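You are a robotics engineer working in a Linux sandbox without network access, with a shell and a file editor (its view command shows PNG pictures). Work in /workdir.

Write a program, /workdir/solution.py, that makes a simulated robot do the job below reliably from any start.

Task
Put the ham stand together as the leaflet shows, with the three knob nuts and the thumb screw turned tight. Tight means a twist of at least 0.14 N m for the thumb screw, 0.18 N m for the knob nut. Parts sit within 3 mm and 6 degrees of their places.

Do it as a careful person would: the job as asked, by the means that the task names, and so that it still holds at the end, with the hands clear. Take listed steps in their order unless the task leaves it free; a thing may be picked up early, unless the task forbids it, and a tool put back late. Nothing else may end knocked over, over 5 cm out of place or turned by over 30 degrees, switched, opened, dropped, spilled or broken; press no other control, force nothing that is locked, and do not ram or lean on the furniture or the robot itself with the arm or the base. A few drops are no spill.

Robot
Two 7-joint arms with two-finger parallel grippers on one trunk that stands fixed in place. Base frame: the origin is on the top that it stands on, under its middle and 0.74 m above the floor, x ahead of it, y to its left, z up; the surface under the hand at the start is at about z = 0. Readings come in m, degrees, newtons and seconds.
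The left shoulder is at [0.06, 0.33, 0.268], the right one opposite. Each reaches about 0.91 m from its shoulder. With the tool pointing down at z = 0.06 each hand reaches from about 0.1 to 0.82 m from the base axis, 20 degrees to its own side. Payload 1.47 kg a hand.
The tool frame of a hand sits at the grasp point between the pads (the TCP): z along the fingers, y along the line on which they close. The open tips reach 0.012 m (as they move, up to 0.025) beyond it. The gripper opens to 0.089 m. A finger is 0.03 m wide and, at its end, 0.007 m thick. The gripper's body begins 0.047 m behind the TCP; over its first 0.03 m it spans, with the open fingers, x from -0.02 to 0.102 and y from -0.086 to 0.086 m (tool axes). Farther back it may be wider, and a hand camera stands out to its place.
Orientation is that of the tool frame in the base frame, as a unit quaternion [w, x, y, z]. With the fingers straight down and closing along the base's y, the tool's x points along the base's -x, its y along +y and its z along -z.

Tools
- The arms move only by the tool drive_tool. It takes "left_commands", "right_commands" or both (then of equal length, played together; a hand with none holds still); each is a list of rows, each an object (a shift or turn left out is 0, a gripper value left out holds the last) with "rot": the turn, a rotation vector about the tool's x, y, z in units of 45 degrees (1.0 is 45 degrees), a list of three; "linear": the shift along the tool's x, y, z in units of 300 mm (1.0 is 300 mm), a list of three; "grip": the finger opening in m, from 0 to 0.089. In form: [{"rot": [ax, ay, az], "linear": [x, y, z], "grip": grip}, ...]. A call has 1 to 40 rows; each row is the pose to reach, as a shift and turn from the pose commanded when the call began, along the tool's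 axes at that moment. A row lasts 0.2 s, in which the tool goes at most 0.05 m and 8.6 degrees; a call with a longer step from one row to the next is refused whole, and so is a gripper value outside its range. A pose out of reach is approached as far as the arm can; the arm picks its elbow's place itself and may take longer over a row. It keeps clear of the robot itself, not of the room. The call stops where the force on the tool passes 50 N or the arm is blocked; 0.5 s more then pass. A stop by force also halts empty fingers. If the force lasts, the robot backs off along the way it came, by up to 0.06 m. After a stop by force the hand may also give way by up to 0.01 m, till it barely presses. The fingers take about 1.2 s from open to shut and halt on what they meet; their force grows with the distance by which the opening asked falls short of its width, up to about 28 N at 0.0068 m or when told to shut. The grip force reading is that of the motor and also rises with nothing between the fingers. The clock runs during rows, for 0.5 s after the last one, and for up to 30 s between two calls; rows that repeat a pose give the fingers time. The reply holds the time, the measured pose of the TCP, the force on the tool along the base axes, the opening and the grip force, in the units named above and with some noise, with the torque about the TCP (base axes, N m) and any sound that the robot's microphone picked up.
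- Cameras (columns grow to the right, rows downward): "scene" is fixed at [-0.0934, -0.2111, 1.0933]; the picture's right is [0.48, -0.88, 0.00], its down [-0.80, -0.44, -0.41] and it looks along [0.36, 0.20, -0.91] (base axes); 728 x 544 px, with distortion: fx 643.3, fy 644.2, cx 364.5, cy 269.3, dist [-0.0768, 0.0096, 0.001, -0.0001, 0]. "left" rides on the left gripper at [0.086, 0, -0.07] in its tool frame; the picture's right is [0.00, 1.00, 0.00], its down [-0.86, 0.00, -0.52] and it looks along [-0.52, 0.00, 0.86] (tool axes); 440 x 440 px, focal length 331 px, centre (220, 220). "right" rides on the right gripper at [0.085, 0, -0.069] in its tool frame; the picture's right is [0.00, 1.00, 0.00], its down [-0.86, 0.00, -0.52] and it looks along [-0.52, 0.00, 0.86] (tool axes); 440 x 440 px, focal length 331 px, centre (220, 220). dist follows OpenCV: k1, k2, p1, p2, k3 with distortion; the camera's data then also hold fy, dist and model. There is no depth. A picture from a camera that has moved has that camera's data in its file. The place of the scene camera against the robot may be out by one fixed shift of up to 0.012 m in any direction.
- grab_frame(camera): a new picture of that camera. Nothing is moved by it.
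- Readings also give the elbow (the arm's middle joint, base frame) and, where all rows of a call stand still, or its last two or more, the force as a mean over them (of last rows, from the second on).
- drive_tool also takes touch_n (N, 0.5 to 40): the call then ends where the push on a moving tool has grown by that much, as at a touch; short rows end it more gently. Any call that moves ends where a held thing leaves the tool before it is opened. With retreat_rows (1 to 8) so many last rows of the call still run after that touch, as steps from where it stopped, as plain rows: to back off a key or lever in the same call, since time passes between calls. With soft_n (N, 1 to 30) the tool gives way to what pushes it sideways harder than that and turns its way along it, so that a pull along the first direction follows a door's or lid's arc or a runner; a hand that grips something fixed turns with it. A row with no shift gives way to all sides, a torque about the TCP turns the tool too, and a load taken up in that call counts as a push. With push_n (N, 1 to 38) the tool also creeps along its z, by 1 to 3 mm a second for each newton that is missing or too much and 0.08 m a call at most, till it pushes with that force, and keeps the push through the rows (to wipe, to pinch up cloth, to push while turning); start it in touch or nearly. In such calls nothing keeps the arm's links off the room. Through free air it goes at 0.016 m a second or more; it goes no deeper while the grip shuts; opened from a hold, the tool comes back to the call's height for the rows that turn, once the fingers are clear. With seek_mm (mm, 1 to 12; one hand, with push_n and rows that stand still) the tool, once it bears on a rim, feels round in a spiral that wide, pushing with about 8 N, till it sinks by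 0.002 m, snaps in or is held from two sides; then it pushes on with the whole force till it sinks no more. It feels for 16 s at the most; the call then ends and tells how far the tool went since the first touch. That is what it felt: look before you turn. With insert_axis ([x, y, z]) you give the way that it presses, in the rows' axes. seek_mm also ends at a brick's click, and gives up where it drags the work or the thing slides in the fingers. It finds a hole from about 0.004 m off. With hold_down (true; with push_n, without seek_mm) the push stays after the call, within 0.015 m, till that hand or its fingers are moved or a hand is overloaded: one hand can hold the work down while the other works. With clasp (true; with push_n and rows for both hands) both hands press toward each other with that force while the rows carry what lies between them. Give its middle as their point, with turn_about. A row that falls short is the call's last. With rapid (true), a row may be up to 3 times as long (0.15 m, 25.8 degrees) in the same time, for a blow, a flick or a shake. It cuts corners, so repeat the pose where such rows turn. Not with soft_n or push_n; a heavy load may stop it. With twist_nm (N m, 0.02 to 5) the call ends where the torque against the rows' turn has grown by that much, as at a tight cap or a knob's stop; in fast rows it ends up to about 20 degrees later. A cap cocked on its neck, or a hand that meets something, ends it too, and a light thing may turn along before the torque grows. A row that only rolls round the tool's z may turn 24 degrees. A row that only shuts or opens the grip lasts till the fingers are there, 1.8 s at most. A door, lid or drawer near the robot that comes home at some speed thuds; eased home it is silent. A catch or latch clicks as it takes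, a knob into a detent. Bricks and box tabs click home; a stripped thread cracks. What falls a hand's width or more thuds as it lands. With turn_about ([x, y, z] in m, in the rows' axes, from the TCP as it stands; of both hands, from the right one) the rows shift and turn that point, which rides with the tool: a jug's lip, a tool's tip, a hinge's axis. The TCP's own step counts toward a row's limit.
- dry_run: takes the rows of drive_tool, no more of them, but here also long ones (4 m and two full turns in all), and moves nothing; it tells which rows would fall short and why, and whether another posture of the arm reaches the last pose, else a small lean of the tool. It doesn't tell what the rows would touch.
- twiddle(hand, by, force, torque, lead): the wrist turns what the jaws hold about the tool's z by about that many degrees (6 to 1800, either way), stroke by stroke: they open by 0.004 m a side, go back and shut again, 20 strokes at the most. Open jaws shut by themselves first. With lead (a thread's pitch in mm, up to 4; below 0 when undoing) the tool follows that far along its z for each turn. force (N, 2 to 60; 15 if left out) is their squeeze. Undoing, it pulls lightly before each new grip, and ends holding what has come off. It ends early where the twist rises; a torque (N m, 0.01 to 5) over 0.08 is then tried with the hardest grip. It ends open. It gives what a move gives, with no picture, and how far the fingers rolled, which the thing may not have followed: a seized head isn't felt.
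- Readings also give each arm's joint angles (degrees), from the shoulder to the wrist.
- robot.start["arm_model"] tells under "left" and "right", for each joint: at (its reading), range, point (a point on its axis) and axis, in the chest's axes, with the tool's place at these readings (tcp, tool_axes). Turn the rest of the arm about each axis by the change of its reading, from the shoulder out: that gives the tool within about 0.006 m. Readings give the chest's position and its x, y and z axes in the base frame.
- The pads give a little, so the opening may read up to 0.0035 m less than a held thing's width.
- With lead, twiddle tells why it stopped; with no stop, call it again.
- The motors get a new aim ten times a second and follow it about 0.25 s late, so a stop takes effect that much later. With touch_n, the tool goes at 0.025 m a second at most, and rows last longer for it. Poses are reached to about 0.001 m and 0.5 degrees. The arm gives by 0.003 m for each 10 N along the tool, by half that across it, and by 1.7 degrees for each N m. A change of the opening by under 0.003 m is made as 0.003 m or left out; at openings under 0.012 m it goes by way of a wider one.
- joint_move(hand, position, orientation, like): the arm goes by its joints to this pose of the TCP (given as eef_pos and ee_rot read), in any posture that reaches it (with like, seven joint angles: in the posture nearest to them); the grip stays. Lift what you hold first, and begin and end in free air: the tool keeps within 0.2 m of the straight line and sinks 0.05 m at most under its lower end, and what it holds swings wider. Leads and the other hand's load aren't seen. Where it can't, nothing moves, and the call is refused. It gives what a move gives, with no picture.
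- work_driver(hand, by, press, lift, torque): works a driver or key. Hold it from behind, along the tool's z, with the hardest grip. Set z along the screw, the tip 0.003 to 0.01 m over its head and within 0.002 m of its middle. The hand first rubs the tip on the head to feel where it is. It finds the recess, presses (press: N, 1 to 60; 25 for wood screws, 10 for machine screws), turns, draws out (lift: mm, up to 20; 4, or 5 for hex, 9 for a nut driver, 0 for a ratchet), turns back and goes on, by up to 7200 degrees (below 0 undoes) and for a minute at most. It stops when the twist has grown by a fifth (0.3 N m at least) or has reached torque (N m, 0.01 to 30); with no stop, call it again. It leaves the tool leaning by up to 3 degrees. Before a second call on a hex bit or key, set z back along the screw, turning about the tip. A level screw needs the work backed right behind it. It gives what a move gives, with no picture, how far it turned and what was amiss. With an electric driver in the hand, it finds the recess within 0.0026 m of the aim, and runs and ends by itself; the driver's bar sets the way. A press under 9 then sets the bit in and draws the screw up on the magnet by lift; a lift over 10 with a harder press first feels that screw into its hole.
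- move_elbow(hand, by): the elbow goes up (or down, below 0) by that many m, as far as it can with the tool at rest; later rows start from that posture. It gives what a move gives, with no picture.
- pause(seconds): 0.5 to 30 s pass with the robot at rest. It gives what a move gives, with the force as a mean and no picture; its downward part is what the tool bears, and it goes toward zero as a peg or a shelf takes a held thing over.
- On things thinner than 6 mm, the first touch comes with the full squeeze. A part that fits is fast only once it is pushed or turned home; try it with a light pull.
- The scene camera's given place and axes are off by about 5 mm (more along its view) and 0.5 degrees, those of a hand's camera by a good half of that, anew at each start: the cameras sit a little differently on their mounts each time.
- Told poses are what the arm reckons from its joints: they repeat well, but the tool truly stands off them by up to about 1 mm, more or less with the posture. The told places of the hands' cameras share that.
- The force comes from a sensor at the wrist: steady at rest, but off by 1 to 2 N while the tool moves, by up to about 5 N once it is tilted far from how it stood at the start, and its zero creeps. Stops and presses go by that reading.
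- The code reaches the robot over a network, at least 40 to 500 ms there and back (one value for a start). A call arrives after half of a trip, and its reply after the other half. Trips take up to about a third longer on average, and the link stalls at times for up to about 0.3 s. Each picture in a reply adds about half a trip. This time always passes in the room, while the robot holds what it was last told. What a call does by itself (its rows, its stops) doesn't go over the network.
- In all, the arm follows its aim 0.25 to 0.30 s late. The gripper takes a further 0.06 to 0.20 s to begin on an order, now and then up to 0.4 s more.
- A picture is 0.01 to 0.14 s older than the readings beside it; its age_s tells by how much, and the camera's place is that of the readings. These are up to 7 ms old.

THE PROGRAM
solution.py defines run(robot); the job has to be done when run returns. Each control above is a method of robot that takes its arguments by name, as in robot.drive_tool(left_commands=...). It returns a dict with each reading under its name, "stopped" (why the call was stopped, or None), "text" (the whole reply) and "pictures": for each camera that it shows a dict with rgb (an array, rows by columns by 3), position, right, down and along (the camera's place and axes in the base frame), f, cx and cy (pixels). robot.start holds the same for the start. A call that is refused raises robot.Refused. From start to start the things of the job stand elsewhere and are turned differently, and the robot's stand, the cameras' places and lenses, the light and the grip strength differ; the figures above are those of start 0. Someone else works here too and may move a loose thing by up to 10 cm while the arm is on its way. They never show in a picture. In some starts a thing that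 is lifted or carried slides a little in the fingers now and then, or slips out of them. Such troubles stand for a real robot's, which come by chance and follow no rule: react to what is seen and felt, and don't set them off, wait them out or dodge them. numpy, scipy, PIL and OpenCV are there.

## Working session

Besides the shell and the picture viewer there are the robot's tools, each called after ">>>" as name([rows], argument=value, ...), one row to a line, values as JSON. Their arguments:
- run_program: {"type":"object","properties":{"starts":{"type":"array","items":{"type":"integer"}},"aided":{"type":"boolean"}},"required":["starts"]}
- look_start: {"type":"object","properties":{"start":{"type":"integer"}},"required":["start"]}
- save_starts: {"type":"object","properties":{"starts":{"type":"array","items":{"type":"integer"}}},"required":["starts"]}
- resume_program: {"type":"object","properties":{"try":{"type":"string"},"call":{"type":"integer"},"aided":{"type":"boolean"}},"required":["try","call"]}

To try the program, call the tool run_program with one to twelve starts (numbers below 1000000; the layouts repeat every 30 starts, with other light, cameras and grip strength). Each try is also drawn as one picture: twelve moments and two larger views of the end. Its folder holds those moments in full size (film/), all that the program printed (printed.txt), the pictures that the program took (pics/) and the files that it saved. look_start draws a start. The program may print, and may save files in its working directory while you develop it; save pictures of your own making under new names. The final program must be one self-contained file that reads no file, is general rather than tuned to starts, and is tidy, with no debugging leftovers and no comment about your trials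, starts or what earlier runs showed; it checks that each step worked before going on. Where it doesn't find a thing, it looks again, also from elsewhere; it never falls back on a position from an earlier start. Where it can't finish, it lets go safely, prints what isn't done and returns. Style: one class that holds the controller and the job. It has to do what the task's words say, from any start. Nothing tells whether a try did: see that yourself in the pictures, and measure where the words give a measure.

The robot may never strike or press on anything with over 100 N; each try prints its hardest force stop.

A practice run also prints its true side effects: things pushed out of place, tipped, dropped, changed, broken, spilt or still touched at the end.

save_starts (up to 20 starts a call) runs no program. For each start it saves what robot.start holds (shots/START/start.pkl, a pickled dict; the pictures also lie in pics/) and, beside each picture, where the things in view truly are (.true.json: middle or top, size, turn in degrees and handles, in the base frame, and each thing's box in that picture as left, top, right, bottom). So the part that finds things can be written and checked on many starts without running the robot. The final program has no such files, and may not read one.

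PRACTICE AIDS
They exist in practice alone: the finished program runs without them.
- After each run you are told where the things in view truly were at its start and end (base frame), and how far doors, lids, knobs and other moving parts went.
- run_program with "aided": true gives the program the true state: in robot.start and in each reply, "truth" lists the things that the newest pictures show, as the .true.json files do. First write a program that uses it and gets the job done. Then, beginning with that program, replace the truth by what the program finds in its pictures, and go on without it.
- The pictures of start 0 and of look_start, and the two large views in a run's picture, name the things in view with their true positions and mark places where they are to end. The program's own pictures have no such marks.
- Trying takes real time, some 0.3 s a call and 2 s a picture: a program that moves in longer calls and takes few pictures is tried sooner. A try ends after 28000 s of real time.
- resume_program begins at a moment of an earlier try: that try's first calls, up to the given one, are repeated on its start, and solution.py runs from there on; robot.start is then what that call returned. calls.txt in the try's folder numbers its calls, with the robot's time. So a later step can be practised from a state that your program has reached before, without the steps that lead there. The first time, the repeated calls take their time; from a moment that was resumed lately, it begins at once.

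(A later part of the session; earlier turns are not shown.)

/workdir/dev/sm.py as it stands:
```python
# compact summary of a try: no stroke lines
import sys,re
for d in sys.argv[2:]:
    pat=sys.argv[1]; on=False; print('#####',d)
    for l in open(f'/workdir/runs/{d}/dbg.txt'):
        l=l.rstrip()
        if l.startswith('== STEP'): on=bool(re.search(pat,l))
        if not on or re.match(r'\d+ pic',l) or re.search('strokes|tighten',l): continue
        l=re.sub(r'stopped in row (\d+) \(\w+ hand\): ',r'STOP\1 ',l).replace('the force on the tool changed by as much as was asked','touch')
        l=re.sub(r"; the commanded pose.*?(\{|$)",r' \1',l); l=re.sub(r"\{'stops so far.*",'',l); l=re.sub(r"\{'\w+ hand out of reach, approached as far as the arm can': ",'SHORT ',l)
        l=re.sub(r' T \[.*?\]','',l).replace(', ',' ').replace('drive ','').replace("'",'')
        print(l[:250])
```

```bash
cd /workdir; python3 dev/sm.py 'STEP (third|swivel)' 014_start61 | head -60;  python3 dev/sm.py 'STEP (cradle block|third)' 014_start68 | head -30
```

```text
##### 014_start61
== STEP third knob nut after call 941
-- grasp nut left lean 15 > 15 w 0.031
942 1777s travel<park r 14  [153.4 -871.9 349.1] y-80.3 F [0.4 -0.2 0.4] w 0.0616 0.1 j [15 -7 78]
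943 1787s travel<grasp l 40  [12.3 -33.9 398.5] y-88.2 F [-1.1 0.2 -0.5] w 0.0465 0.0 j [-19 63 94]
944 1790s travel<grasp l 8  [0.4 -118.1 114.5] y-88.2 F [-0.7 0.2 -0.6] w 0.0465 0.0 j [24 50 114]
945 1792s joint travel<grasp l 0  [1.2 -118.4 114.0] y-88.0 F [-0.8 0.1 -0.6] w 0.0465 0.0 j [16 2 114]
   fit 41 nut  0.80/0.80 L362 [0.1 -0.3 -0.0] 1.4d err [0.5 0.5 -0.5] yaw-0 tilt 0/0
947 1794s move<grasp l 3  [0.5 -106.9 69.8] y-89.1 F [-0.8 0.2 -0.3] w 0.0465 0.1 j [19 3 119]
   fit 42 nut  0.79/0.80 L437 [-0.3 -0.3 -0.0] 0.5d err [0.2 0.2 -0.5] yaw-1 tilt 0/0
949 1795s move<grasp l 2  [0.5 -106.6 69.4] y-90.1 F [-1.1 0.1 -0.4] w 0.0465 0.1 j [18 3 120]
950 1797s feel<grasp l 8 {touch_n: 6} [0.6 -98.0 35.2] y-89.7 F [-1.0 0.0 -0.1] w 0.0465 0.0 j [22 4 122]
951 1798s fingers<grasp l 1  [-0.3 -98.4 35.6] y-89.6 F [-1.05 0.08 -0.08] w 0.0305 25.4 j [22 4 121]
952 1800s move<pick l 5  [0.8 -98.4 85.4] y-89.6 F [-1.2 0.3 -0.7] w 0.0305 26.1 j [16 4 120]
953 1808s travel<set_in l 34  [242.9 -301.2 142.5] y59.8 F [0.6 2.2 -1.0] w 0.0305 26.1 j [34 -13 88]
   fit 43 nut held 0.84/0.84 L525 [-0.0 -0.1 -0.1] 0.3d err [-0.3 -0.1 -0.7] yaw0 tilt 0/0
   fit 44 board  0.95/0.95 L767 [-0.1 -0.1 -0.5] 0.1d err [-0.5 0.2 -0.6] yaw0 tilt 0/0
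955 1809s move<set_in l 3  [244.1 -300.9 101.8] y60.3 F [0.4 2.2 -0.7] w 0.0305 26.1 j [38 -12 89]
   fit 45 nut held 0.88/0.89 L525 [0.0 0.0 0.0] 0.1d err [-0.2 0.4 -0.4] yaw-0 tilt 0/0
   fit 46 board  0.97/0.97 L1556 [0.0 -0.0 -0.1] 0.1d err [-0.4 0.2 -0.7] yaw0 tilt 0/0
957 1811s move<set_in l 2  [243.6 -300.9 96.3] y60.3 F [0.4 2.0 -0.9] w 0.0305 25.9 j [38 -12 89]
   above [-0.3 -0.4 15.4]
958 1813s feel<set_in l 8 {touch_n: 4} [243.9 -301.1 88.4] y59.8 F [0.5 2.3 -0.6] w 0.0305 26.0 j [39 -12 89]
   above [-0.0 -0.2 7.5]
959 1814s feel<set_in l 2 {touch_n: 4} [243.9 -301.1 88.4] y59.8 F [0.5 1.8 -0.5] w 0.0305 25.8 j [39 -11 89] STOP2 touch 
   above [-0.0 -0.2 7.5]
960 1816s set_in l 6 {push_n: 3} [246.3 -303.7 88.5] y29.7 F [0.1 2.2 1.6] w 0.0305 25.5 j [44 -5 77]
   above [0.1 -0.3 7.6]
961 1817s fingers<release l 1  [246.2 -303.6 87.6] y29.7 F [0.42 1.76 -0.13] w 0.0423 0.0 j [44 -5 77]
962 1819s move<release l 5  [264.4 -293.0 164.3] y29.7 F [0.4 1.3 -0.4] w 0.0423 0.1 j [39 -5 74]
   fit 47 nut  0.80/0.81 L346 [-0.1 0.4 0.0] 0.4d err [-0.4 0.5 -0.7] yaw0 tilt 0/0
   misfit third knob nut [-0.4 -0.1 7.6] 0.1
964 1821s travel<screw_down l 8  [245.0 -303.9 132.7] y-6.9 F [-0.3 1.5 -0.6] w 0.0423 0.1 j [43 -3 71]  SHORT row 7 (row 7: the arm would meet the other arm; short by 0.008 m and 8.0 degrees)}
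965 1822s travel<screw_down l 4  [254.3 -298.2 146.5] y10.4 F [0.1 1.1 -0.8] w 0.0423 0.0 j [41 -4 72]
!! TROUBLE the left hand fell short of a pose: out of reach
== STEP third knob nut after call 965
966 1826s travel<screw_down l 9  [240.3 -307.5 127.7] y-45.0 F [-0.1 1.4 -0.7] w 0.0423 0.1 j [48 31 69]
967 joint_move REFUSED it found no way there; nothing moved
!! TROUBLE the robot refused a move: it found no way there; nothing moved
== STEP third knob nut after call 967
968 1827s travel<screw_down l 2  [240.8 -306.0 126.7] y-45.0 F [-0.2 1.0 -0.7] w 0.0423 0.1 j [48 31 70]
969 joint_move REFUSED it found no way there; nothing moved
!! TROUBLE the robot refused a move: it found no way there; nothing moved
== STEP third knob nut after call 969
970 1828s travel<screw_down l 2  [241.4 -307.1 126.6] y-45.0 F [-0.4 1.2 -0.6] w 0.0423 0.1 j [48 31 69]
971 joint_move REFUSED it found no way there; nothing moved
!! TROUBLE the robot refused a move: it found no way there; nothing moved
== STEP third knob nut after call 971
972 1829s travel<screw_down l 2  [240.2 -306.4 126.4] y-45.0 F [-0.2 1.1 -0.9] w 0.0423 0.0 j [48 31 70]
973 joint_move REFUSED it found no way there; nothing moved
!! TROUBLE the robot refused a move: it found no way there; nothing moved
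== STEP third knob nut after call 973
974 1830s travel<screw_down l 2  [240.7 -307.5 127.2] y-45.0 F [-0.5 1.4 -0.6] w 0.0423 0.0 j [49 31 68]
975 joint_move REFUSED it found no way there; nothing moved
!! TROUBLE the robot refused a move: it found no way there; nothing moved
!!!! FAILED third knob nut
== STEP swivel cradle after call 975
-- grasp cradle right lean 15 > 15 w 0.044
976 1831s travel<park l 40  [241.2 -306.1 131.4] y-45.0 F [-0.3 1.2 -0.9] w 0.0423 0.1 j [48 31 68]  SHORT row 1 (row 1: the arm would meet the other arm; short by 0.035 m and 0.0 degrees)}
977 1833s travel<park l 3  [290.8 -245.3 134.8] y-38.3 F [0.0 1.1 -0.8] w 0.0423 0.1 j [38 33 84]
##### 014_start68
== STEP cradle block after call 918
-- grasp block left lean 0 > 0 w 0.05
919 1729s travel<park r 37  [154.6 -871.1 351.8] y-80.2 F [0.7 0.4 -0.3] w 0.0432 0.2 j [18 -39 77]
920 1731s joint travel<park r 0  [155.5 -871.9 349.7] y-80.2 F [0.8 0.5 -0.2] w 0.0432 0.0 j [15 -3 78]
921 1739s travel<grasp l 39  [215.7 -204.2 204.4] y1.5 F [-2.6 -0.5 0.5] w 0.0656 0.1 j [26 51 97] STOP37 the arm was blocked (arm near the other arm) SHORT row 36 (row 36: the arm would meet the other arm; short by 0.031 m and 2.0 degrees) stops so 
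922 1740s travel<grasp l 4  [328.6 -160.5 216.7] y8.0 F [-1.0 -0.7 0.1] w 0.0656 0.1 j [24 46 96]  
!! TROUBLE the left hand fell short of a pose: STOP37 the arm was blocked (arm near the other arm) 
== STEP cradle block after call 922
-- grasp block left lean 0 > 0 w 0.05
923 1748s travel<grasp l 29  [158.9 -110.1 480.1] y-158.7 F [-0.5 -0.3 -0.3] w 0.0656 0.1 j [15 87 70]  
924 1750s travel<grasp l 13  [154.4 -181.2 230.5] y178.5 F [-0.8 -0.5 -0.2] w 0.0656 0.2 j [30 77 103]  SHORT row 10 (row 10: the arm would meet the other arm; short by 0.038 m and 0.0 degrees) stops so far: 1}
925 1752s travel<grasp l 4  [148.4 -143.9 358.1] y178.5 F [-0.3 -0.5 -0.3] w 0.0656 0.0 j [22 96 94]  
!! TROUBLE the left hand fell short of a pose: out of reach
== STEP cradle block after call 925
-- grasp block left lean 0 > 0 w 0.05
926 1758s travel<grasp l 25  [141.2 -112.7 481.0] y-16.2 F [-0.4 -0.4 0.1] w 0.0656 0.0 j [4 53 71]  
927 1760s travel<grasp l 12  [154.7 -181.1 231.9] y-1.3 F [-0.6 -0.7 -0.4] w 0.0656 0.1 j [15 53 104]  SHORT row 9 (row 9: the arm would meet the other arm; short by 0.038 m and 0.0 degrees) stops so far: 1}
928 1762s travel<grasp l 4  [147.2 -143.9 358.0] y-1.8 F [-0.3 -0.6 -0.7] w 0.0656 0.0 j [1 54 95]  
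!! TROUBLE the left hand fell short of a pose: out of reach
== STEP cradle block after call 928
-- grasp block left lean 0 > 0 w 0.05
929 1768s travel<grasp l 25  [141.1 -112.6 480.2] y-166.3 F [-0.8 -0.7 -0.2] w 0.0656 0.0 j [21 94 70]  
930 1771s travel<grasp l 12  [154.4 -181.5 231.2] y178.7 F [-0.8 -0.4 -0.3] w 0.0656 0.0 j [36 83 102]  SHORT row 9 (row 9: the arm would meet the other arm; short by 0.039 m and 0.0 degrees) stops so far: 1}
931 1772s travel<grasp l 4  [147.6 -145.1 358.2] y178.9 F [-0.2 -0.5 -0.5] w 0.0656 0.1 j [29 98 93]  
!! TROUBLE the left hand fell short of a pose: out of reach
== STEP cradle block after call 931
-- grasp block left lean 0 > 0 w 0.05
932 1779s travel<grasp l 25  [142.1 -112.1 480.5] y-16.6 F [-0.3 -0.5 -0.2] w 0.0656 0.1 j [5 57 71]  
933 1781s travel<grasp l 12  [154.6 -181.5 230.4] y-1.9 F [-0.5 -0.6 -0.3] w 0.0656 0.1 j [16 56 104]  SHORT row 9 (row 9: the arm would meet the other arm; short by 0.037 m and 0.0 degrees) stops so far: 1}
```

```bash
cd /workdir; python3 dev/sm.py 'STEP drip' 014_start60 | cut -c1-170 | grep -v "move<\|fingers<rel" | head -75;  python3 dev/sm.py 'STEP square' 014_start63 | sed -n '14,50p' | cut -c1-230; python3 dev/sm.py 'STEP swivel' 014_start84 | head -40 | cut -c1-170 | grep -v "move<"
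```

```text
##### 014_start60
== STEP drip dish after call 1991
-- grasp dish right lean 0 > 0 w 0.055600000000000004
1992 3194s travel<grasp r 11  [452.3 -201.4 113.1] y-82.7 F [0.1 0.3 0.1] w 0.0718 0.1 j [-1 -3 138]
   fit 55 dish  0.92/0.94 L1001 [0.5 -0.5 -0.4] 0.2d err [0.1 0.2 -0.4] yaw0 tilt 0/0
   fit 56 dish  0.88/0.88 L1224 [-0.3 0.6 0.0] 0.1d err [-0.3 0.8 -0.4] yaw0 tilt 0/0
1997 3200s feel<grasp r 9 {touch_n: 6} [452.3 -201.2 33.1] y-82.7 F [0.3 0.4 0.1] w 0.0718 0.1 j [11 -3 141]
1998 3201s fingers<grasp r 1  [452.2 -201.3 33.0] y-82.7 F [0.13 0.33 0.19] w 0.0562 28.0 j [11 -3 141]
2000 3207s travel<set_in r 15  [296.1 85.7 109.7] y-6.9 F [0.1 0.3 -0.7] w 0.0562 28.0 j [11 19 125]
   fit 57 dish held 0.75/0.75 L1489 [-0.3 0.1 -0.3] 0.5d err [-0.5 -0.2 -1.0] yaw-0 tilt 1/0
   fit 58 board  0.91/0.91 L908 [1.0 -0.6 -0.1] 0.1d err [0.4 0.4 -0.3] yaw-1 tilt 0/0
   fit 59 dish held 0.80/0.80 L1491 [0.1 0.0 0.2] 0.2d err [-0.9 -0.5 -1.0] yaw-0 tilt 0/0
   fit 60 board  0.88/0.88 L1718 [-0.1 -0.4 -0.0] 0.1d err [0.3 0.0 -0.4] yaw-0 tilt 0/0
   above [-0.7 0.0 11.3]
2005 3212s feel<set_in r 8 {touch_n: 6} [296.7 84.8 54.1] y-6.4 F [0.1 0.2 -0.9] w 0.0562 27.8 j [18 14 126]
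   above [-0.0 -0.0 2.9]
2006 3214s feel<set_in r 7 {touch_n: 6} [297.0 85.5 52.9] y-6.4 F [-0.1 -0.2 0.4] w 0.0562 28.2 j [18 14 127] STOP5 touch 
   above [-1.0 0.2 1.7]
2007 3231s set_in r 3 {push_n: 10 seek_mm: 4} [292.2 79.2 49.8] y-4.9 F [-0.29 -0.1 6.97] w 0.0562 27.9 j [17 14 129]  {the right tool went since the first touch: [-0.004
   above [5.7 -4.1 -1.4]
   fit 61 dish  0.57/0.91 L937 [-4.7 -5.2 1.6] 1.3d err [-0.3 0.5 -0.8] yaw-0 tilt 0/0
   misfit drip dish [5.7 -4.0 1.6] 1.3
!! TROUBLE the drip dish does not sit right
== STEP drip dish after call 2010
-- grasp dish right lean 0 > 0 w 0.055600000000000004
2011 3236s travel<grasp r 2  [291.7 79.7 133.4] y-5.0 F [0.2 0.3 -0.1] w 0.0714 0.0 j [8 16 125]
   fit 62 dish  0.92/0.92 L889 [-0.0 -0.3 0.0] 0.1d err [-0.3 0.3 -0.7] yaw-0 tilt 0/0
   fit 63 dish  0.88/0.88 L1091 [0.0 -0.0 0.3] 0.1d err [-0.3 0.3 -0.5] yaw-0 tilt 0/0
2016 3242s feel<grasp r 8 {touch_n: 6} [291.9 79.0 53.2] y-5.5 F [0.2 0.3 0.1] w 0.0714 0.0 j [17 15 128]
2017 3243s fingers<grasp r 1  [291.8 79.0 53.4] y-5.4 F [0.19 0.32 0.34] w 0.0562 28.3 j [17 15 128]
2018 3244s feel<pick r 3 {touch_n: 12} [291.6 78.8 60.7] y-5.5 F [0.4 0.1 -0.7] w 0.0562 27.7 j [16 15 128]
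2020 3247s travel<set_in r 2  [296.0 84.6 109.2] y-6.5 F [0.1 0.1 -0.8] w 0.0562 28.0 j [11 16 125]
   fit 64 dish held 0.75/0.75 L1485 [-0.5 0.1 -0.2] 0.5d err [-0.8 -0.3 -0.8] yaw-0 tilt 1/1
   fit 65 board  0.70/0.91 L912 [-3.0 -4.7 -0.0] 1.2d err [0.3 -0.7 -0.4] yaw-0 tilt 0/0
   fit 66 dish held 0.81/0.82 L1486 [0.1 0.0 0.1] 0.1d err [-0.8 -0.1 -1.2] yaw-0 tilt 0/1
   fit 67 board  0.88/0.88 L1784 [0.1 -0.0 -0.0] 0.0d err [0.4 -0.7 -0.4] yaw-0 tilt 0/0
   above [-0.7 -0.4 11.4]
2025 3253s feel<set_in r 9 {touch_n: 6} [293.3 80.0 54.8] y-5.2 F [0.3 0.3 -0.6] w 0.0562 28.2 j [17 15 128]
   above [0.1 0.2 3.2]
2026 3255s feel<set_in r 8 {touch_n: 6} [293.6 80.6 53.3] y-5.8 F [0.0 0.3 0.5] w 0.0562 27.9 j [17 15 128] STOP6 touch 
   above [-0.6 0.5 1.7]
2027 3272s set_in r 3 {push_n: 10 seek_mm: 4} [293.6 77.6 50.5] y-5.8 F [-0.44 0.68 7.12] w 0.0562 27.6 j [17 15 129] STOP3 it sank and bears again or is held from two si
   above [1.8 0.4 -1.1]
   fit 68 dish  0.79/0.91 L892 [0.8 -2.3 1.9] 0.9d err [0.3 -0.2 -0.5] yaw0 tilt 1/0
   misfit drip dish [2.4 1.1 1.9] 0.9
!! TROUBLE the drip dish does not sit right
== STEP drip dish after call 2030
-- grasp dish right lean 1 > 0 w 0.055600000000000004
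2031 3276s travel<grasp r 2  [293.1 79.6 133.1] y-5.8 F [0.0 0.2 0.0] w 0.0714 0.0 j [8 17 124]
   fit 69 dish  0.90/0.89 L891 [-0.1 0.2 0.1] 0.1d err [0.3 -0.0 -0.4] yaw0 tilt 1/0
   fit 70 dish  0.87/0.87 L1091 [0.0 0.1 -0.0] 0.2d err [0.3 0.1 -0.4] yaw0 tilt 1/0
2036 3282s feel<grasp r 9 {touch_n: 6} [293.3 78.3 53.4] y-5.8 F [0.2 0.2 0.0] w 0.0714 0.0 j [17 16 128]
2037 3283s fingers<grasp r 1  [293.3 78.4 53.5] y-5.8 F [0.15 0.14 0.28] w 0.0562 28.0 j [17 16 128]
2038 3284s feel<pick r 3 {touch_n: 12} [293.1 78.3 61.2] y-5.8 F [0.3 0.3 -0.8] w 0.0562 27.9 j [16 16 128]
2040 3287s travel<set_in r 2  [292.6 80.7 110.1] y-5.3 F [0.2 0.3 -0.7] w 0.0562 28.1 j [10 17 126]
   fit 71 dish held 0.79/0.79 L1483 [-0.5 0.2 -0.4] 0.6d err [-0.0 -0.1 -1.2] yaw-0 tilt 1/1
   fit 72 board  0.90/0.90 L914 [0.4 -1.0 -0.2] 0.1d err [-0.2 0.3 -0.6] yaw-0 tilt 0/0
   fit 73 dish held 0.82/0.82 L1483 [0.0 -0.0 0.1] 0.2d err [-0.2 -0.2 -1.2] yaw-0 tilt 0/0
   fit 74 board  0.83/0.83 L1775 [-0.3 0.5 -0.1] 0.1d err [-0.4 0.8 -0.6] yaw-0 tilt 0/0
   above [-0.4 -0.4 11.4]
2045 3293s feel<set_in r 8 {touch_n: 6} [293.3 79.0 55.1] y-5.8 F [0.0 0.2 -0.6] w 0.0562 28.2 j [17 16 128]
   above [0.6 0.2 3.6]
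2046 3294s feel<set_in r 8 {touch_n: 6} [293.8 79.7 53.4] y-5.3 F [0.4 0.3 0.5] w 0.0562 28.1 j [17 16 127] STOP5 touch 
   above [-0.1 0.6 1.9]
2047 3312s set_in r 3 {push_n: 10 seek_mm: 4} [295.5 72.2 50.4] y-6.2 F [-0.44 -0.3 6.9] w 0.0562 28.5 j [17 16 129]  {the right tool went since the first touch: [0.0016 
   above [6.6 2.7 -1.1]
!! TROUBLE the right hand fell short of a pose: out of reach
== STEP drip dish after call 2050
2051 3324s travel<park r 34  [150.5 -871.6 348.0] y-80.1 F [0.0 0.0 0.3] w 0.0671 0.1 j [19 -41 78]
2052 3326s joint travel<park r 0  [155.6 -871.6 350.0] y-80.2 F [0.3 0.3 0.0] w 0.0671 0.0 j [15 -3 78]
END 3325.7 wall 15599
1880 3553s move<pick l 5  [255.6 425.1 216.7] y-0.3 F [0.0 1.0 -1.0] w 0.022 27.9 j [-56 14 160]
1881 3558s travel<set_in l 16  [302.1 201.5 293.5] y-95.9 F [0.0 1.3 -1.0] w 0.022 28.0 j [-46 22 141]
   fit 64 arm held 0.81/0.84 L593 [-0.1 1.3 -0.6] 0.5d err [0.5 1.3 -0.4] yaw0 tilt 1/0
   fit 65 board  0.96/0.96 L575 [0.8 0.0 0.2] 0.0d err [0.2 0.3 -0.2] yaw-0 tilt 0/0
   fit 66 column  0.87/0.87 L697 [0.7 -1.0 0.0] 0.3d err [0.4 0.3 0.6] yaw-0 tilt 0/0
1883 3560s move<set_in l 3  [304.7 200.9 252.5] y-96.6 F [0.1 1.0 -1.2] w 0.022 27.8 j [-45 24 147]
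   fit 67 arm held 0.83/0.83 L584 [-0.0 0.3 -0.3] 0.1d err [0.9 1.5 -1.7] yaw-0 tilt 0/0
   fit 68 board  0.96/0.96 L1214 [0.2 -0.1 0.2] 0.0d err [0.3 0.2 -0.0] yaw-0 tilt 0/0
   fit 69 column  0.85/0.85 L1462 [0.1 -0.0 0.0] 0.1d err [0.5 0.2 0.8] yaw-0 tilt 0/0
1885 3562s move<set_in l 2  [303.8 199.7 247.9] y-96.2 F [0.0 1.4 -1.1] w 0.022 27.7 j [-45 25 148]
   above [-0.2 -0.6 82.8]
1886 3565s feel<set_in l 8 {touch_n: 6} [304.0 198.9 243.6] y-96.2 F [-0.3 1.2 0.3] w 0.022 27.8 j [-45 25 148] STOP8 touch 
   above [0.6 -0.3 78.5]
1887 3582s set_in l 3 {push_n: 10 seek_mm: 4} [307.1 199.3 242.0] y-96.0 F [-0.7 1.33 6.93] w 0.022 28.0 j [-44 24 148]  {the left tool went since the first touch: [0.0027 0.0006 -0.0014]}
   above [-1.4 2.1 76.9]
1888 3599s set_in l 3 {push_n: 10 seek_mm: 4} [304.8 201.4 240.1] y-99.3 F [-1.24 1.72 6.95] w 0.022 28.0 j [-44 22 149]  {the left tool went since the first touch: [-0.0022 0.0023 -0.0019]}
   above [-1.8 0.9 75.0]
1889 3601s move<set_in l 2  [304.2 202.4 261.7] y-99.2 F [0.2 1.1 -1.0] w 0.022 28.1 j [-44 20 146]
!! TROUBLE the square arm did not go in
== STEP square arm after call 1889
1890 3602s travel<set_in l 2  [304.0 199.2 294.6] y-96.5 F [0.2 1.3 -1.2] w 0.022 27.6 j [-44 20 140]
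   fit 70 arm held 0.63/0.83 L597 [0.1 -2.9 3.0] 3.5d err [0.3 1.1 -0.6] yaw-0 tilt 3/3
   fit 71 board  0.97/0.97 L597 [-0.0 0.2 0.1] 0.1d err [0.3 0.4 0.1] yaw-0 tilt 0/0
   fit 72 column  0.84/0.84 L671 [-0.1 -0.1 -0.0] 0.1d err [0.7 0.3 0.9] yaw-0 tilt 0/0
1892 3605s move<set_in l 3  [304.5 198.5 250.7] y-96.0 F [0.3 1.0 -0.8] w 0.022 28.4 j [-44 24 146]
   fit 73 arm held 0.84/0.84 L622 [-0.0 -0.1 0.0] 0.1d err [0.4 1.1 -0.5] yaw0 tilt 0/1
   fit 74 board  0.96/0.96 L1218 [-0.0 -0.2 0.2] 0.1d err [0.3 0.3 0.3] yaw-0 tilt 0/0
   fit 75 column  0.83/0.83 L1465 [0.0 0.1 -0.0] 0.1d err [0.5 0.2 1.1] yaw-0 tilt 0/0
1894 3607s move<set_in l 2  [303.7 198.4 244.6] y-96.6 F [0.2 1.3 -0.9] w 0.022 28.0 j [-43 25 147]
   above [0.6 -0.4 82.3]
1895 3610s feel<set_in l 8 {touch_n: 6} [305.0 198.5 238.0] y-96.6 F [0.3 1.2 -1.0] w 0.022 27.7 j [-43 25 148]
   above [-1.0 0.7 75.7]
1896 3614s feel<set_in l 16 {touch_n: 6} [303.8 199.1 166.7] y-96.1 F [0.7 4.4 -0.2] w 0.022 28.2 j [-39 30 157]
   above [-1.1 -0.9 4.4]
1897 3616s feel<set_in l 9 {touch_n: 6} [303.6 199.0 160.4] y-96.2 F [0.5 3.4 0.8] w 0.022 27.6 j [-38 30 158] STOP8 touch 
   above [-1.3 -0.3 -1.9]
1898 3617s fingers<release l 1  [303.8 198.0 160.6] y-96.2 F [0.16 1.87 0.09] w 0.0346 0.1 j [-38 30 158]
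##### 014_start84
== STEP swivel cradle after call 1619
-- grasp cradle right lean 22 > 30 w 0.044
1620 3200s travel<park l 31  [152.9 870.2 352.6] y80.2 F [0.6 -0.3 -0.1] w 0.0428 0.0 j [18 -40 78]
1621 3202s joint travel<park l 0  [155.7 871.2 350.4] y80.2 F [0.3 -0.5 -0.7] w 0.0428 0.1 j [15 -3 78]
1622 3206s travel<grasp r 16  [368.8 -432.1 116.0] y-59.6 F [1.0 2.1 -0.2] w 0.0595 0.1 j [-4 17 139]
   fit 53 cradle  0.89/0.86 L721 [0.4 -0.8 -0.2] 0.3d err [0.3 0.3 1.2] yaw-0 tilt 52/51
   fit 54 cradle  0.85/0.87 L945 [-0.4 0.4 -0.7] 0.1d err [-0.1 0.8 0.5] yaw-0 tilt 52/51
1627 3211s feel<grasp r 9 {touch_n: 6} [353.0 -406.3 41.8] y-59.2 F [1.1 2.4 -0.2] w 0.0595 0.0 j [3 18 148]
1628 3212s fingers<grasp r 1  [352.9 -406.5 42.0] y-59.3 F [0.91 2.3 0.02] w 0.044 21.8 j [4 18 147]
1630 3217s travel<set_in r 13  [268.0 -85.3 145.0] y-3.4 F [1.8 2.0 -0.9] w 0.044 21.6 j [-48 58 166]
1631 3220s joint travel<set_in r 0  [268.2 -84.5 144.6] y-3.1 F [1.7 2.0 -0.7] w 0.044 21.7 j [-30 3 164]
   fit 55 cradle held 0.81/0.69 L810 [0.2 -0.1 0.0] 0.7d err [-0.7 -0.2 -0.4] yaw1 tilt 0/1
   fit 56 board  0.96/0.97 L429 [-0.9 1.3 -0.0] 0.4d err [-0.2 0.9 0.0] yaw0 tilt 0/0
   fit 57 block  0.83/0.84 L392 [0.6 -1.1 0.1] 0.4d err [0.9 -0.5 0.3] yaw0 tilt 0/0
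   fit 58 cradle held 0.83/0.82 L795 [-0.0 -0.0 0.0] 0.2d err [-0.7 0.0 -0.3] yaw0 tilt 1/1
   fit 59 board  0.96/0.96 L931 [0.0 -0.1 -0.1] 0.1d err [-0.2 0.8 -0.1] yaw0 tilt 0/0
   fit 60 block  0.76/0.77 L778 [-0.2 0.2 0.1] 0.5d err [0.7 -0.4 0.2] yaw0 tilt 1/0
   above [0.6 -0.7 21.7]
1636 3225s feel<set_in r 8 {touch_n: 6} [267.0 -84.1 90.8] y-4.3 F [0.0 1.9 2.3] w 0.044 22.2 j [-19 7 166]
   above [-0.7 -0.3 15.3]
1637 3226s feel<set_in r 4 {touch_n: 6} [266.7 -84.8 90.1] y-4.5 F [-0.3 2.7 -1.6] w 0.044 22.0 j [-19 7 166] STOP3 touch 
   above [0.0 -0.7 14.5]
1638 3244s set_in r 3 {push_n: 10 seek_mm: 4} [275.5 -92.8 74.7] y-5.5 F [0.71 2.13 6.56] w 0.044 21.3 j [-15 9 166]  {the right tool went since the first touch: [0.0085 
   above [7.8 9.3 -0.6]
1639 3246s fingers<release r 1  [275.5 -92.8 74.6] y-5.5 F [1.84 2.13 0.74] w 0.0555 0.0 j [-15 9 166]
   fit 61 cradle  0.12/0.87 L740 [8.1 -8.2 1.0] 1.8d err [0.0 0.4 -0.5] yaw-0 tilt 0/0
   misfit swivel cradle [7.9 8.9 1.2] 1.8
!! TROUBLE the swivel cradle does not sit right
== STEP swivel cradle after call 1641
-- grasp cradle right lean 0 > 1 w 0.044
1642 3250s travel<grasp r 6  [288.0 -92.8 159.5] y-5.5 F [1.6 1.8 -0.1] w 0.0595 0.1 j [-23 -18 150]
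   fit 62 cradle  0.88/0.88 L610 [0.0 -0.1 -0.0] 0.1d err [0.0 0.3 -0.6] yaw-0 tilt 0/0
```

```bash
cd /workdir; grep -l dry_run runs/*/calls.txt; grep -h -i "dry" runs/00*/printed.txt | head -5 | cut -c1-600; head -5 runs/014_start64/calls.txt; python3 dev/sm.py 'STEP thumb' 014_start64 | head -48 | cut -c1-170
```

```text
runs/003_start0/calls.txt
runs/004_start9/calls.txt
dry left hand would fall short: row 13 (row 13: the arm would meet the robot's body; short by 0.007 m and 4.0 degrees; another posture of the arm reaches the last pose)
dry left hand would fall short: row 10 (row 10: joint 5, 6 at its end (1 is at the shoulder); short by 0.007 m and 3.0 degrees; another posture of the arm reaches the last pose)
dry right hand would fall short: row 7 (row 7: joint 2, 7 at its end (1 is at the shoulder); short by 0.002 m and 5.0 degrees; another posture of the arm reaches the last pose)
1 4.4 s joint_move
2 8.0 s drive_tool
3 11.7 s joint_move
4 13.8 s drive_tool
5 13.9 s grab_frame
##### 014_start64
== STEP thumb screw after call 553
-- grasp screw right lean 0 > 0 w 0.032
554 1116s travel<park l 25  [155.9 871.6 349.1] y79.7 F [-0.2 -0.4 -0.7] w 0.0336 0.0 j [23 -54 77]
555 1118s joint travel<park l 0  [154.9 871.7 349.9] y79.9 F [-0.1 -0.6 -0.7] w 0.0336 0.0 j [15 -2 77]
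556 1123s travel<grasp r 19  [424.5 -348.7 130.2] y-75.9 F [-0.3 1.0 1.6] w 0.0477 0.0 j [-14 32 147]
557 1124s joint travel<grasp r 0  [424.2 -347.9 130.4] y-75.9 F [-0.4 0.9 1.8] w 0.0477 0.0 j [-12 0 147]
   fit 74 screw  0.81/0.86 L352 [-0.1 -0.8 0.1] 1.3d err [0.6 0.1 0.1] yaw0 tilt 0/0
559 1126s move<grasp r 3  [424.6 -349.8 86.1] y-76.6 F [-0.4 1.0 1.8] w 0.0477 0.1 j [-5 1 149]
   fit 75 screw  0.78/0.83 L433 [0.0 -0.3 0.2] 0.1d err [0.6 -0.1 0.3] yaw-0 tilt 0/0
561 1127s move<grasp r 2  [424.8 -348.1 86.2] y-77.0 F [-0.4 1.0 1.6] w 0.0477 0.1 j [-5 1 149]
562 1129s feel<grasp r 9 {touch_n: 6} [424.9 -349.2 50.8] y-77.0 F [-0.3 1.1 1.8] w 0.0477 0.0 j [0 1 151]
563 1131s fingers<grasp r 1  [425.0 -349.2 50.9] y-77.0 F [-0.26 0.98 1.87] w 0.0319 28.5 j [0 1 151]
564 1132s move<pick r 5  [425.2 -349.4 100.8] y-77.0 F [-0.3 0.8 1.1] w 0.0319 27.7 j [-8 1 149]
565 1137s travel<set_in r 19  [298.1 234.9 345.5] y-0.3 F [-0.4 1.0 1.5] w 0.0319 28.1 j [35 30 52]
566 1138s joint travel<set_in r 0  [295.4 235.3 344.7] y-0.3 F [-0.5 0.8 1.5] w 0.0319 27.5 j [33 1 52]
   fit 76 screw held 0.75/0.75 L499 [0.5 -0.0 0.5] 0.6d err [0.8 0.1 0.6] yaw-0 tilt 1/2
   fit 77 board  0.98/0.98 L833 [0.3 0.2 -0.1] 0.0d err [0.5 0.3 -0.0] yaw0 tilt 0/0
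   fit 78 hoop  0.82/0.80 L317 [-0.1 -0.3 0.0] 0.4d err [0.0 -0.5 -0.2] yaw-1 tilt 0/0
568 1140s move<set_in r 3  [296.4 234.2 301.3] y-0.3 F [-0.6 1.1 0.9] w 0.0319 28.1 j [28 1 67]
   fit 79 screw held 0.78/0.80 L509 [0.2 -0.1 0.1] 0.4d err [1.8 0.5 1.3] yaw-0 tilt 0/0
   fit 80 board  0.98/0.98 L1698 [-0.1 0.0 -0.0] 0.0d err [0.4 0.3 -0.1] yaw0 tilt 0/0
   fit 81 hoop  0.81/0.81 L672 [0.1 0.0 -0.0] 0.1d err [0.2 -0.4 -0.3] yaw-0 tilt 0/0
570 1141s move<set_in r 2  [294.6 234.4 297.3] y-0.3 F [-0.4 0.9 1.4] w 0.0319 28.4 j [28 1 68]
   above [0.1 -0.9 22.5]
571 1144s feel<set_in r 9 {touch_n: 4} [296.8 234.6 288.3] y-0.3 F [-0.6 1.0 1.5] w 0.0319 28.2 j [28 2 69]
   above [0.0 0.8 13.5]
572 1145s feel<set_in r 3 {touch_n: 4} [296.3 234.0 286.3] y-0.3 F [-0.5 0.8 2.1] w 0.0319 27.9 j [28 2 70] STOP3 touch 
   above [0.4 0.7 11.5]
573 1147s set_in r 6 {push_n: 3} [296.1 234.0 286.3] y-30.4 F [-0.3 0.5 2.5] w 0.0319 27.3 j [28 -3 70]
   above [0.8 0.5 11.5]
574 1148s fingers<release r 1  [296.7 234.5 285.6] y-30.4 F [-0.41 0.79 2.04] w 0.0441 0.0 j [28 -3 70]
575 1149s move<release r 5  [295.6 233.6 365.6] y-30.4 F [-0.6 1.0 1.6] w 0.0441 0.1 j [33 -2 48]
   fit 82 screw  0.80/0.82 L355 [0.1 -1.5 1.3] 11.1d err [1.2 0.2 1.5] yaw0 tilt 0/0
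   misfit thumb screw [1.3 0.1 12.8] 0.6
577 1154s travel<screw_down r 20  [296.5 234.9 325.4] y112.6 F [-0.4 0.9 1.7] w 0.0441 0.0 j [31 20 60]
   fit 83 board  0.86/0.87 L804 [-0.1 -1.0 -0.2] 0.0d err [0.3 -0.7 -0.3] yaw0 tilt 0/0
   fit 84 hoop  0.78/0.79 L658 [-0.5 -0.3 -0.0] 8.0d err [0.6 0.3 -0.5] yaw1 tilt 0/0
579 1156s move<screw_down r 2  [295.6 233.1 309.5] y112.6 F [-0.5 0.9 1.5] w 0.0441 0.0 j [30 20 64]
580 1158s feel<screw_down r 6 {touch_n: 6} [295.8 233.6 289.0] y112.6 F [-0.5 0.9 1.8] w 0.0441 0.1 j [30 20 68]
590 1196s fingers<screw_down r 1  [296.0 232.9 284.4] y33.0 F [-0.34 0.95 1.47] w 0.0401 0.0 j [28 10 70]
591 1199s move<screw_down r 11  [295.9 233.3 283.3] y112.4 F [-0.4 0.8 1.6] w 0.0401 0.0 j [30 23 70]
599 1219s fingers<screw_down r 1  [296.2 233.2 282.7] y32.7 F [-0.33 0.93 1.73] w 0.0395 0.1 j [29 10 70]
600 1222s move<screw_down r 11  [295.3 233.4 282.6] y112.5 F [-0.4 0.7 1.6] w 0.0395 0.1 j [30 23 69]
608 1239s fingers<screw_down r 1  [296.0 233.3 281.4] y33.1 F [-0.29 0.67 1.67] w 0.0401 0.0 j [28 11 70]
609 1242s move<screw_down r 11  [295.0 233.9 281.7] y112.2 F [-0.4 0.8 1.7] w 0.0401 0.1 j [30 24 69]
630 1291s fingers<screw_down r 1  [295.4 234.3 277.4] y105.0 F [-0.25 0.72 1.67] w 0.0405 0.0 j [30 23 71]
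631 1292s move<screw_down r 2  [296.2 233.3 277.6] y112.6 F [-0.2 0.6 1.6] w 0.0405 0.1 j [30 24 71]
```

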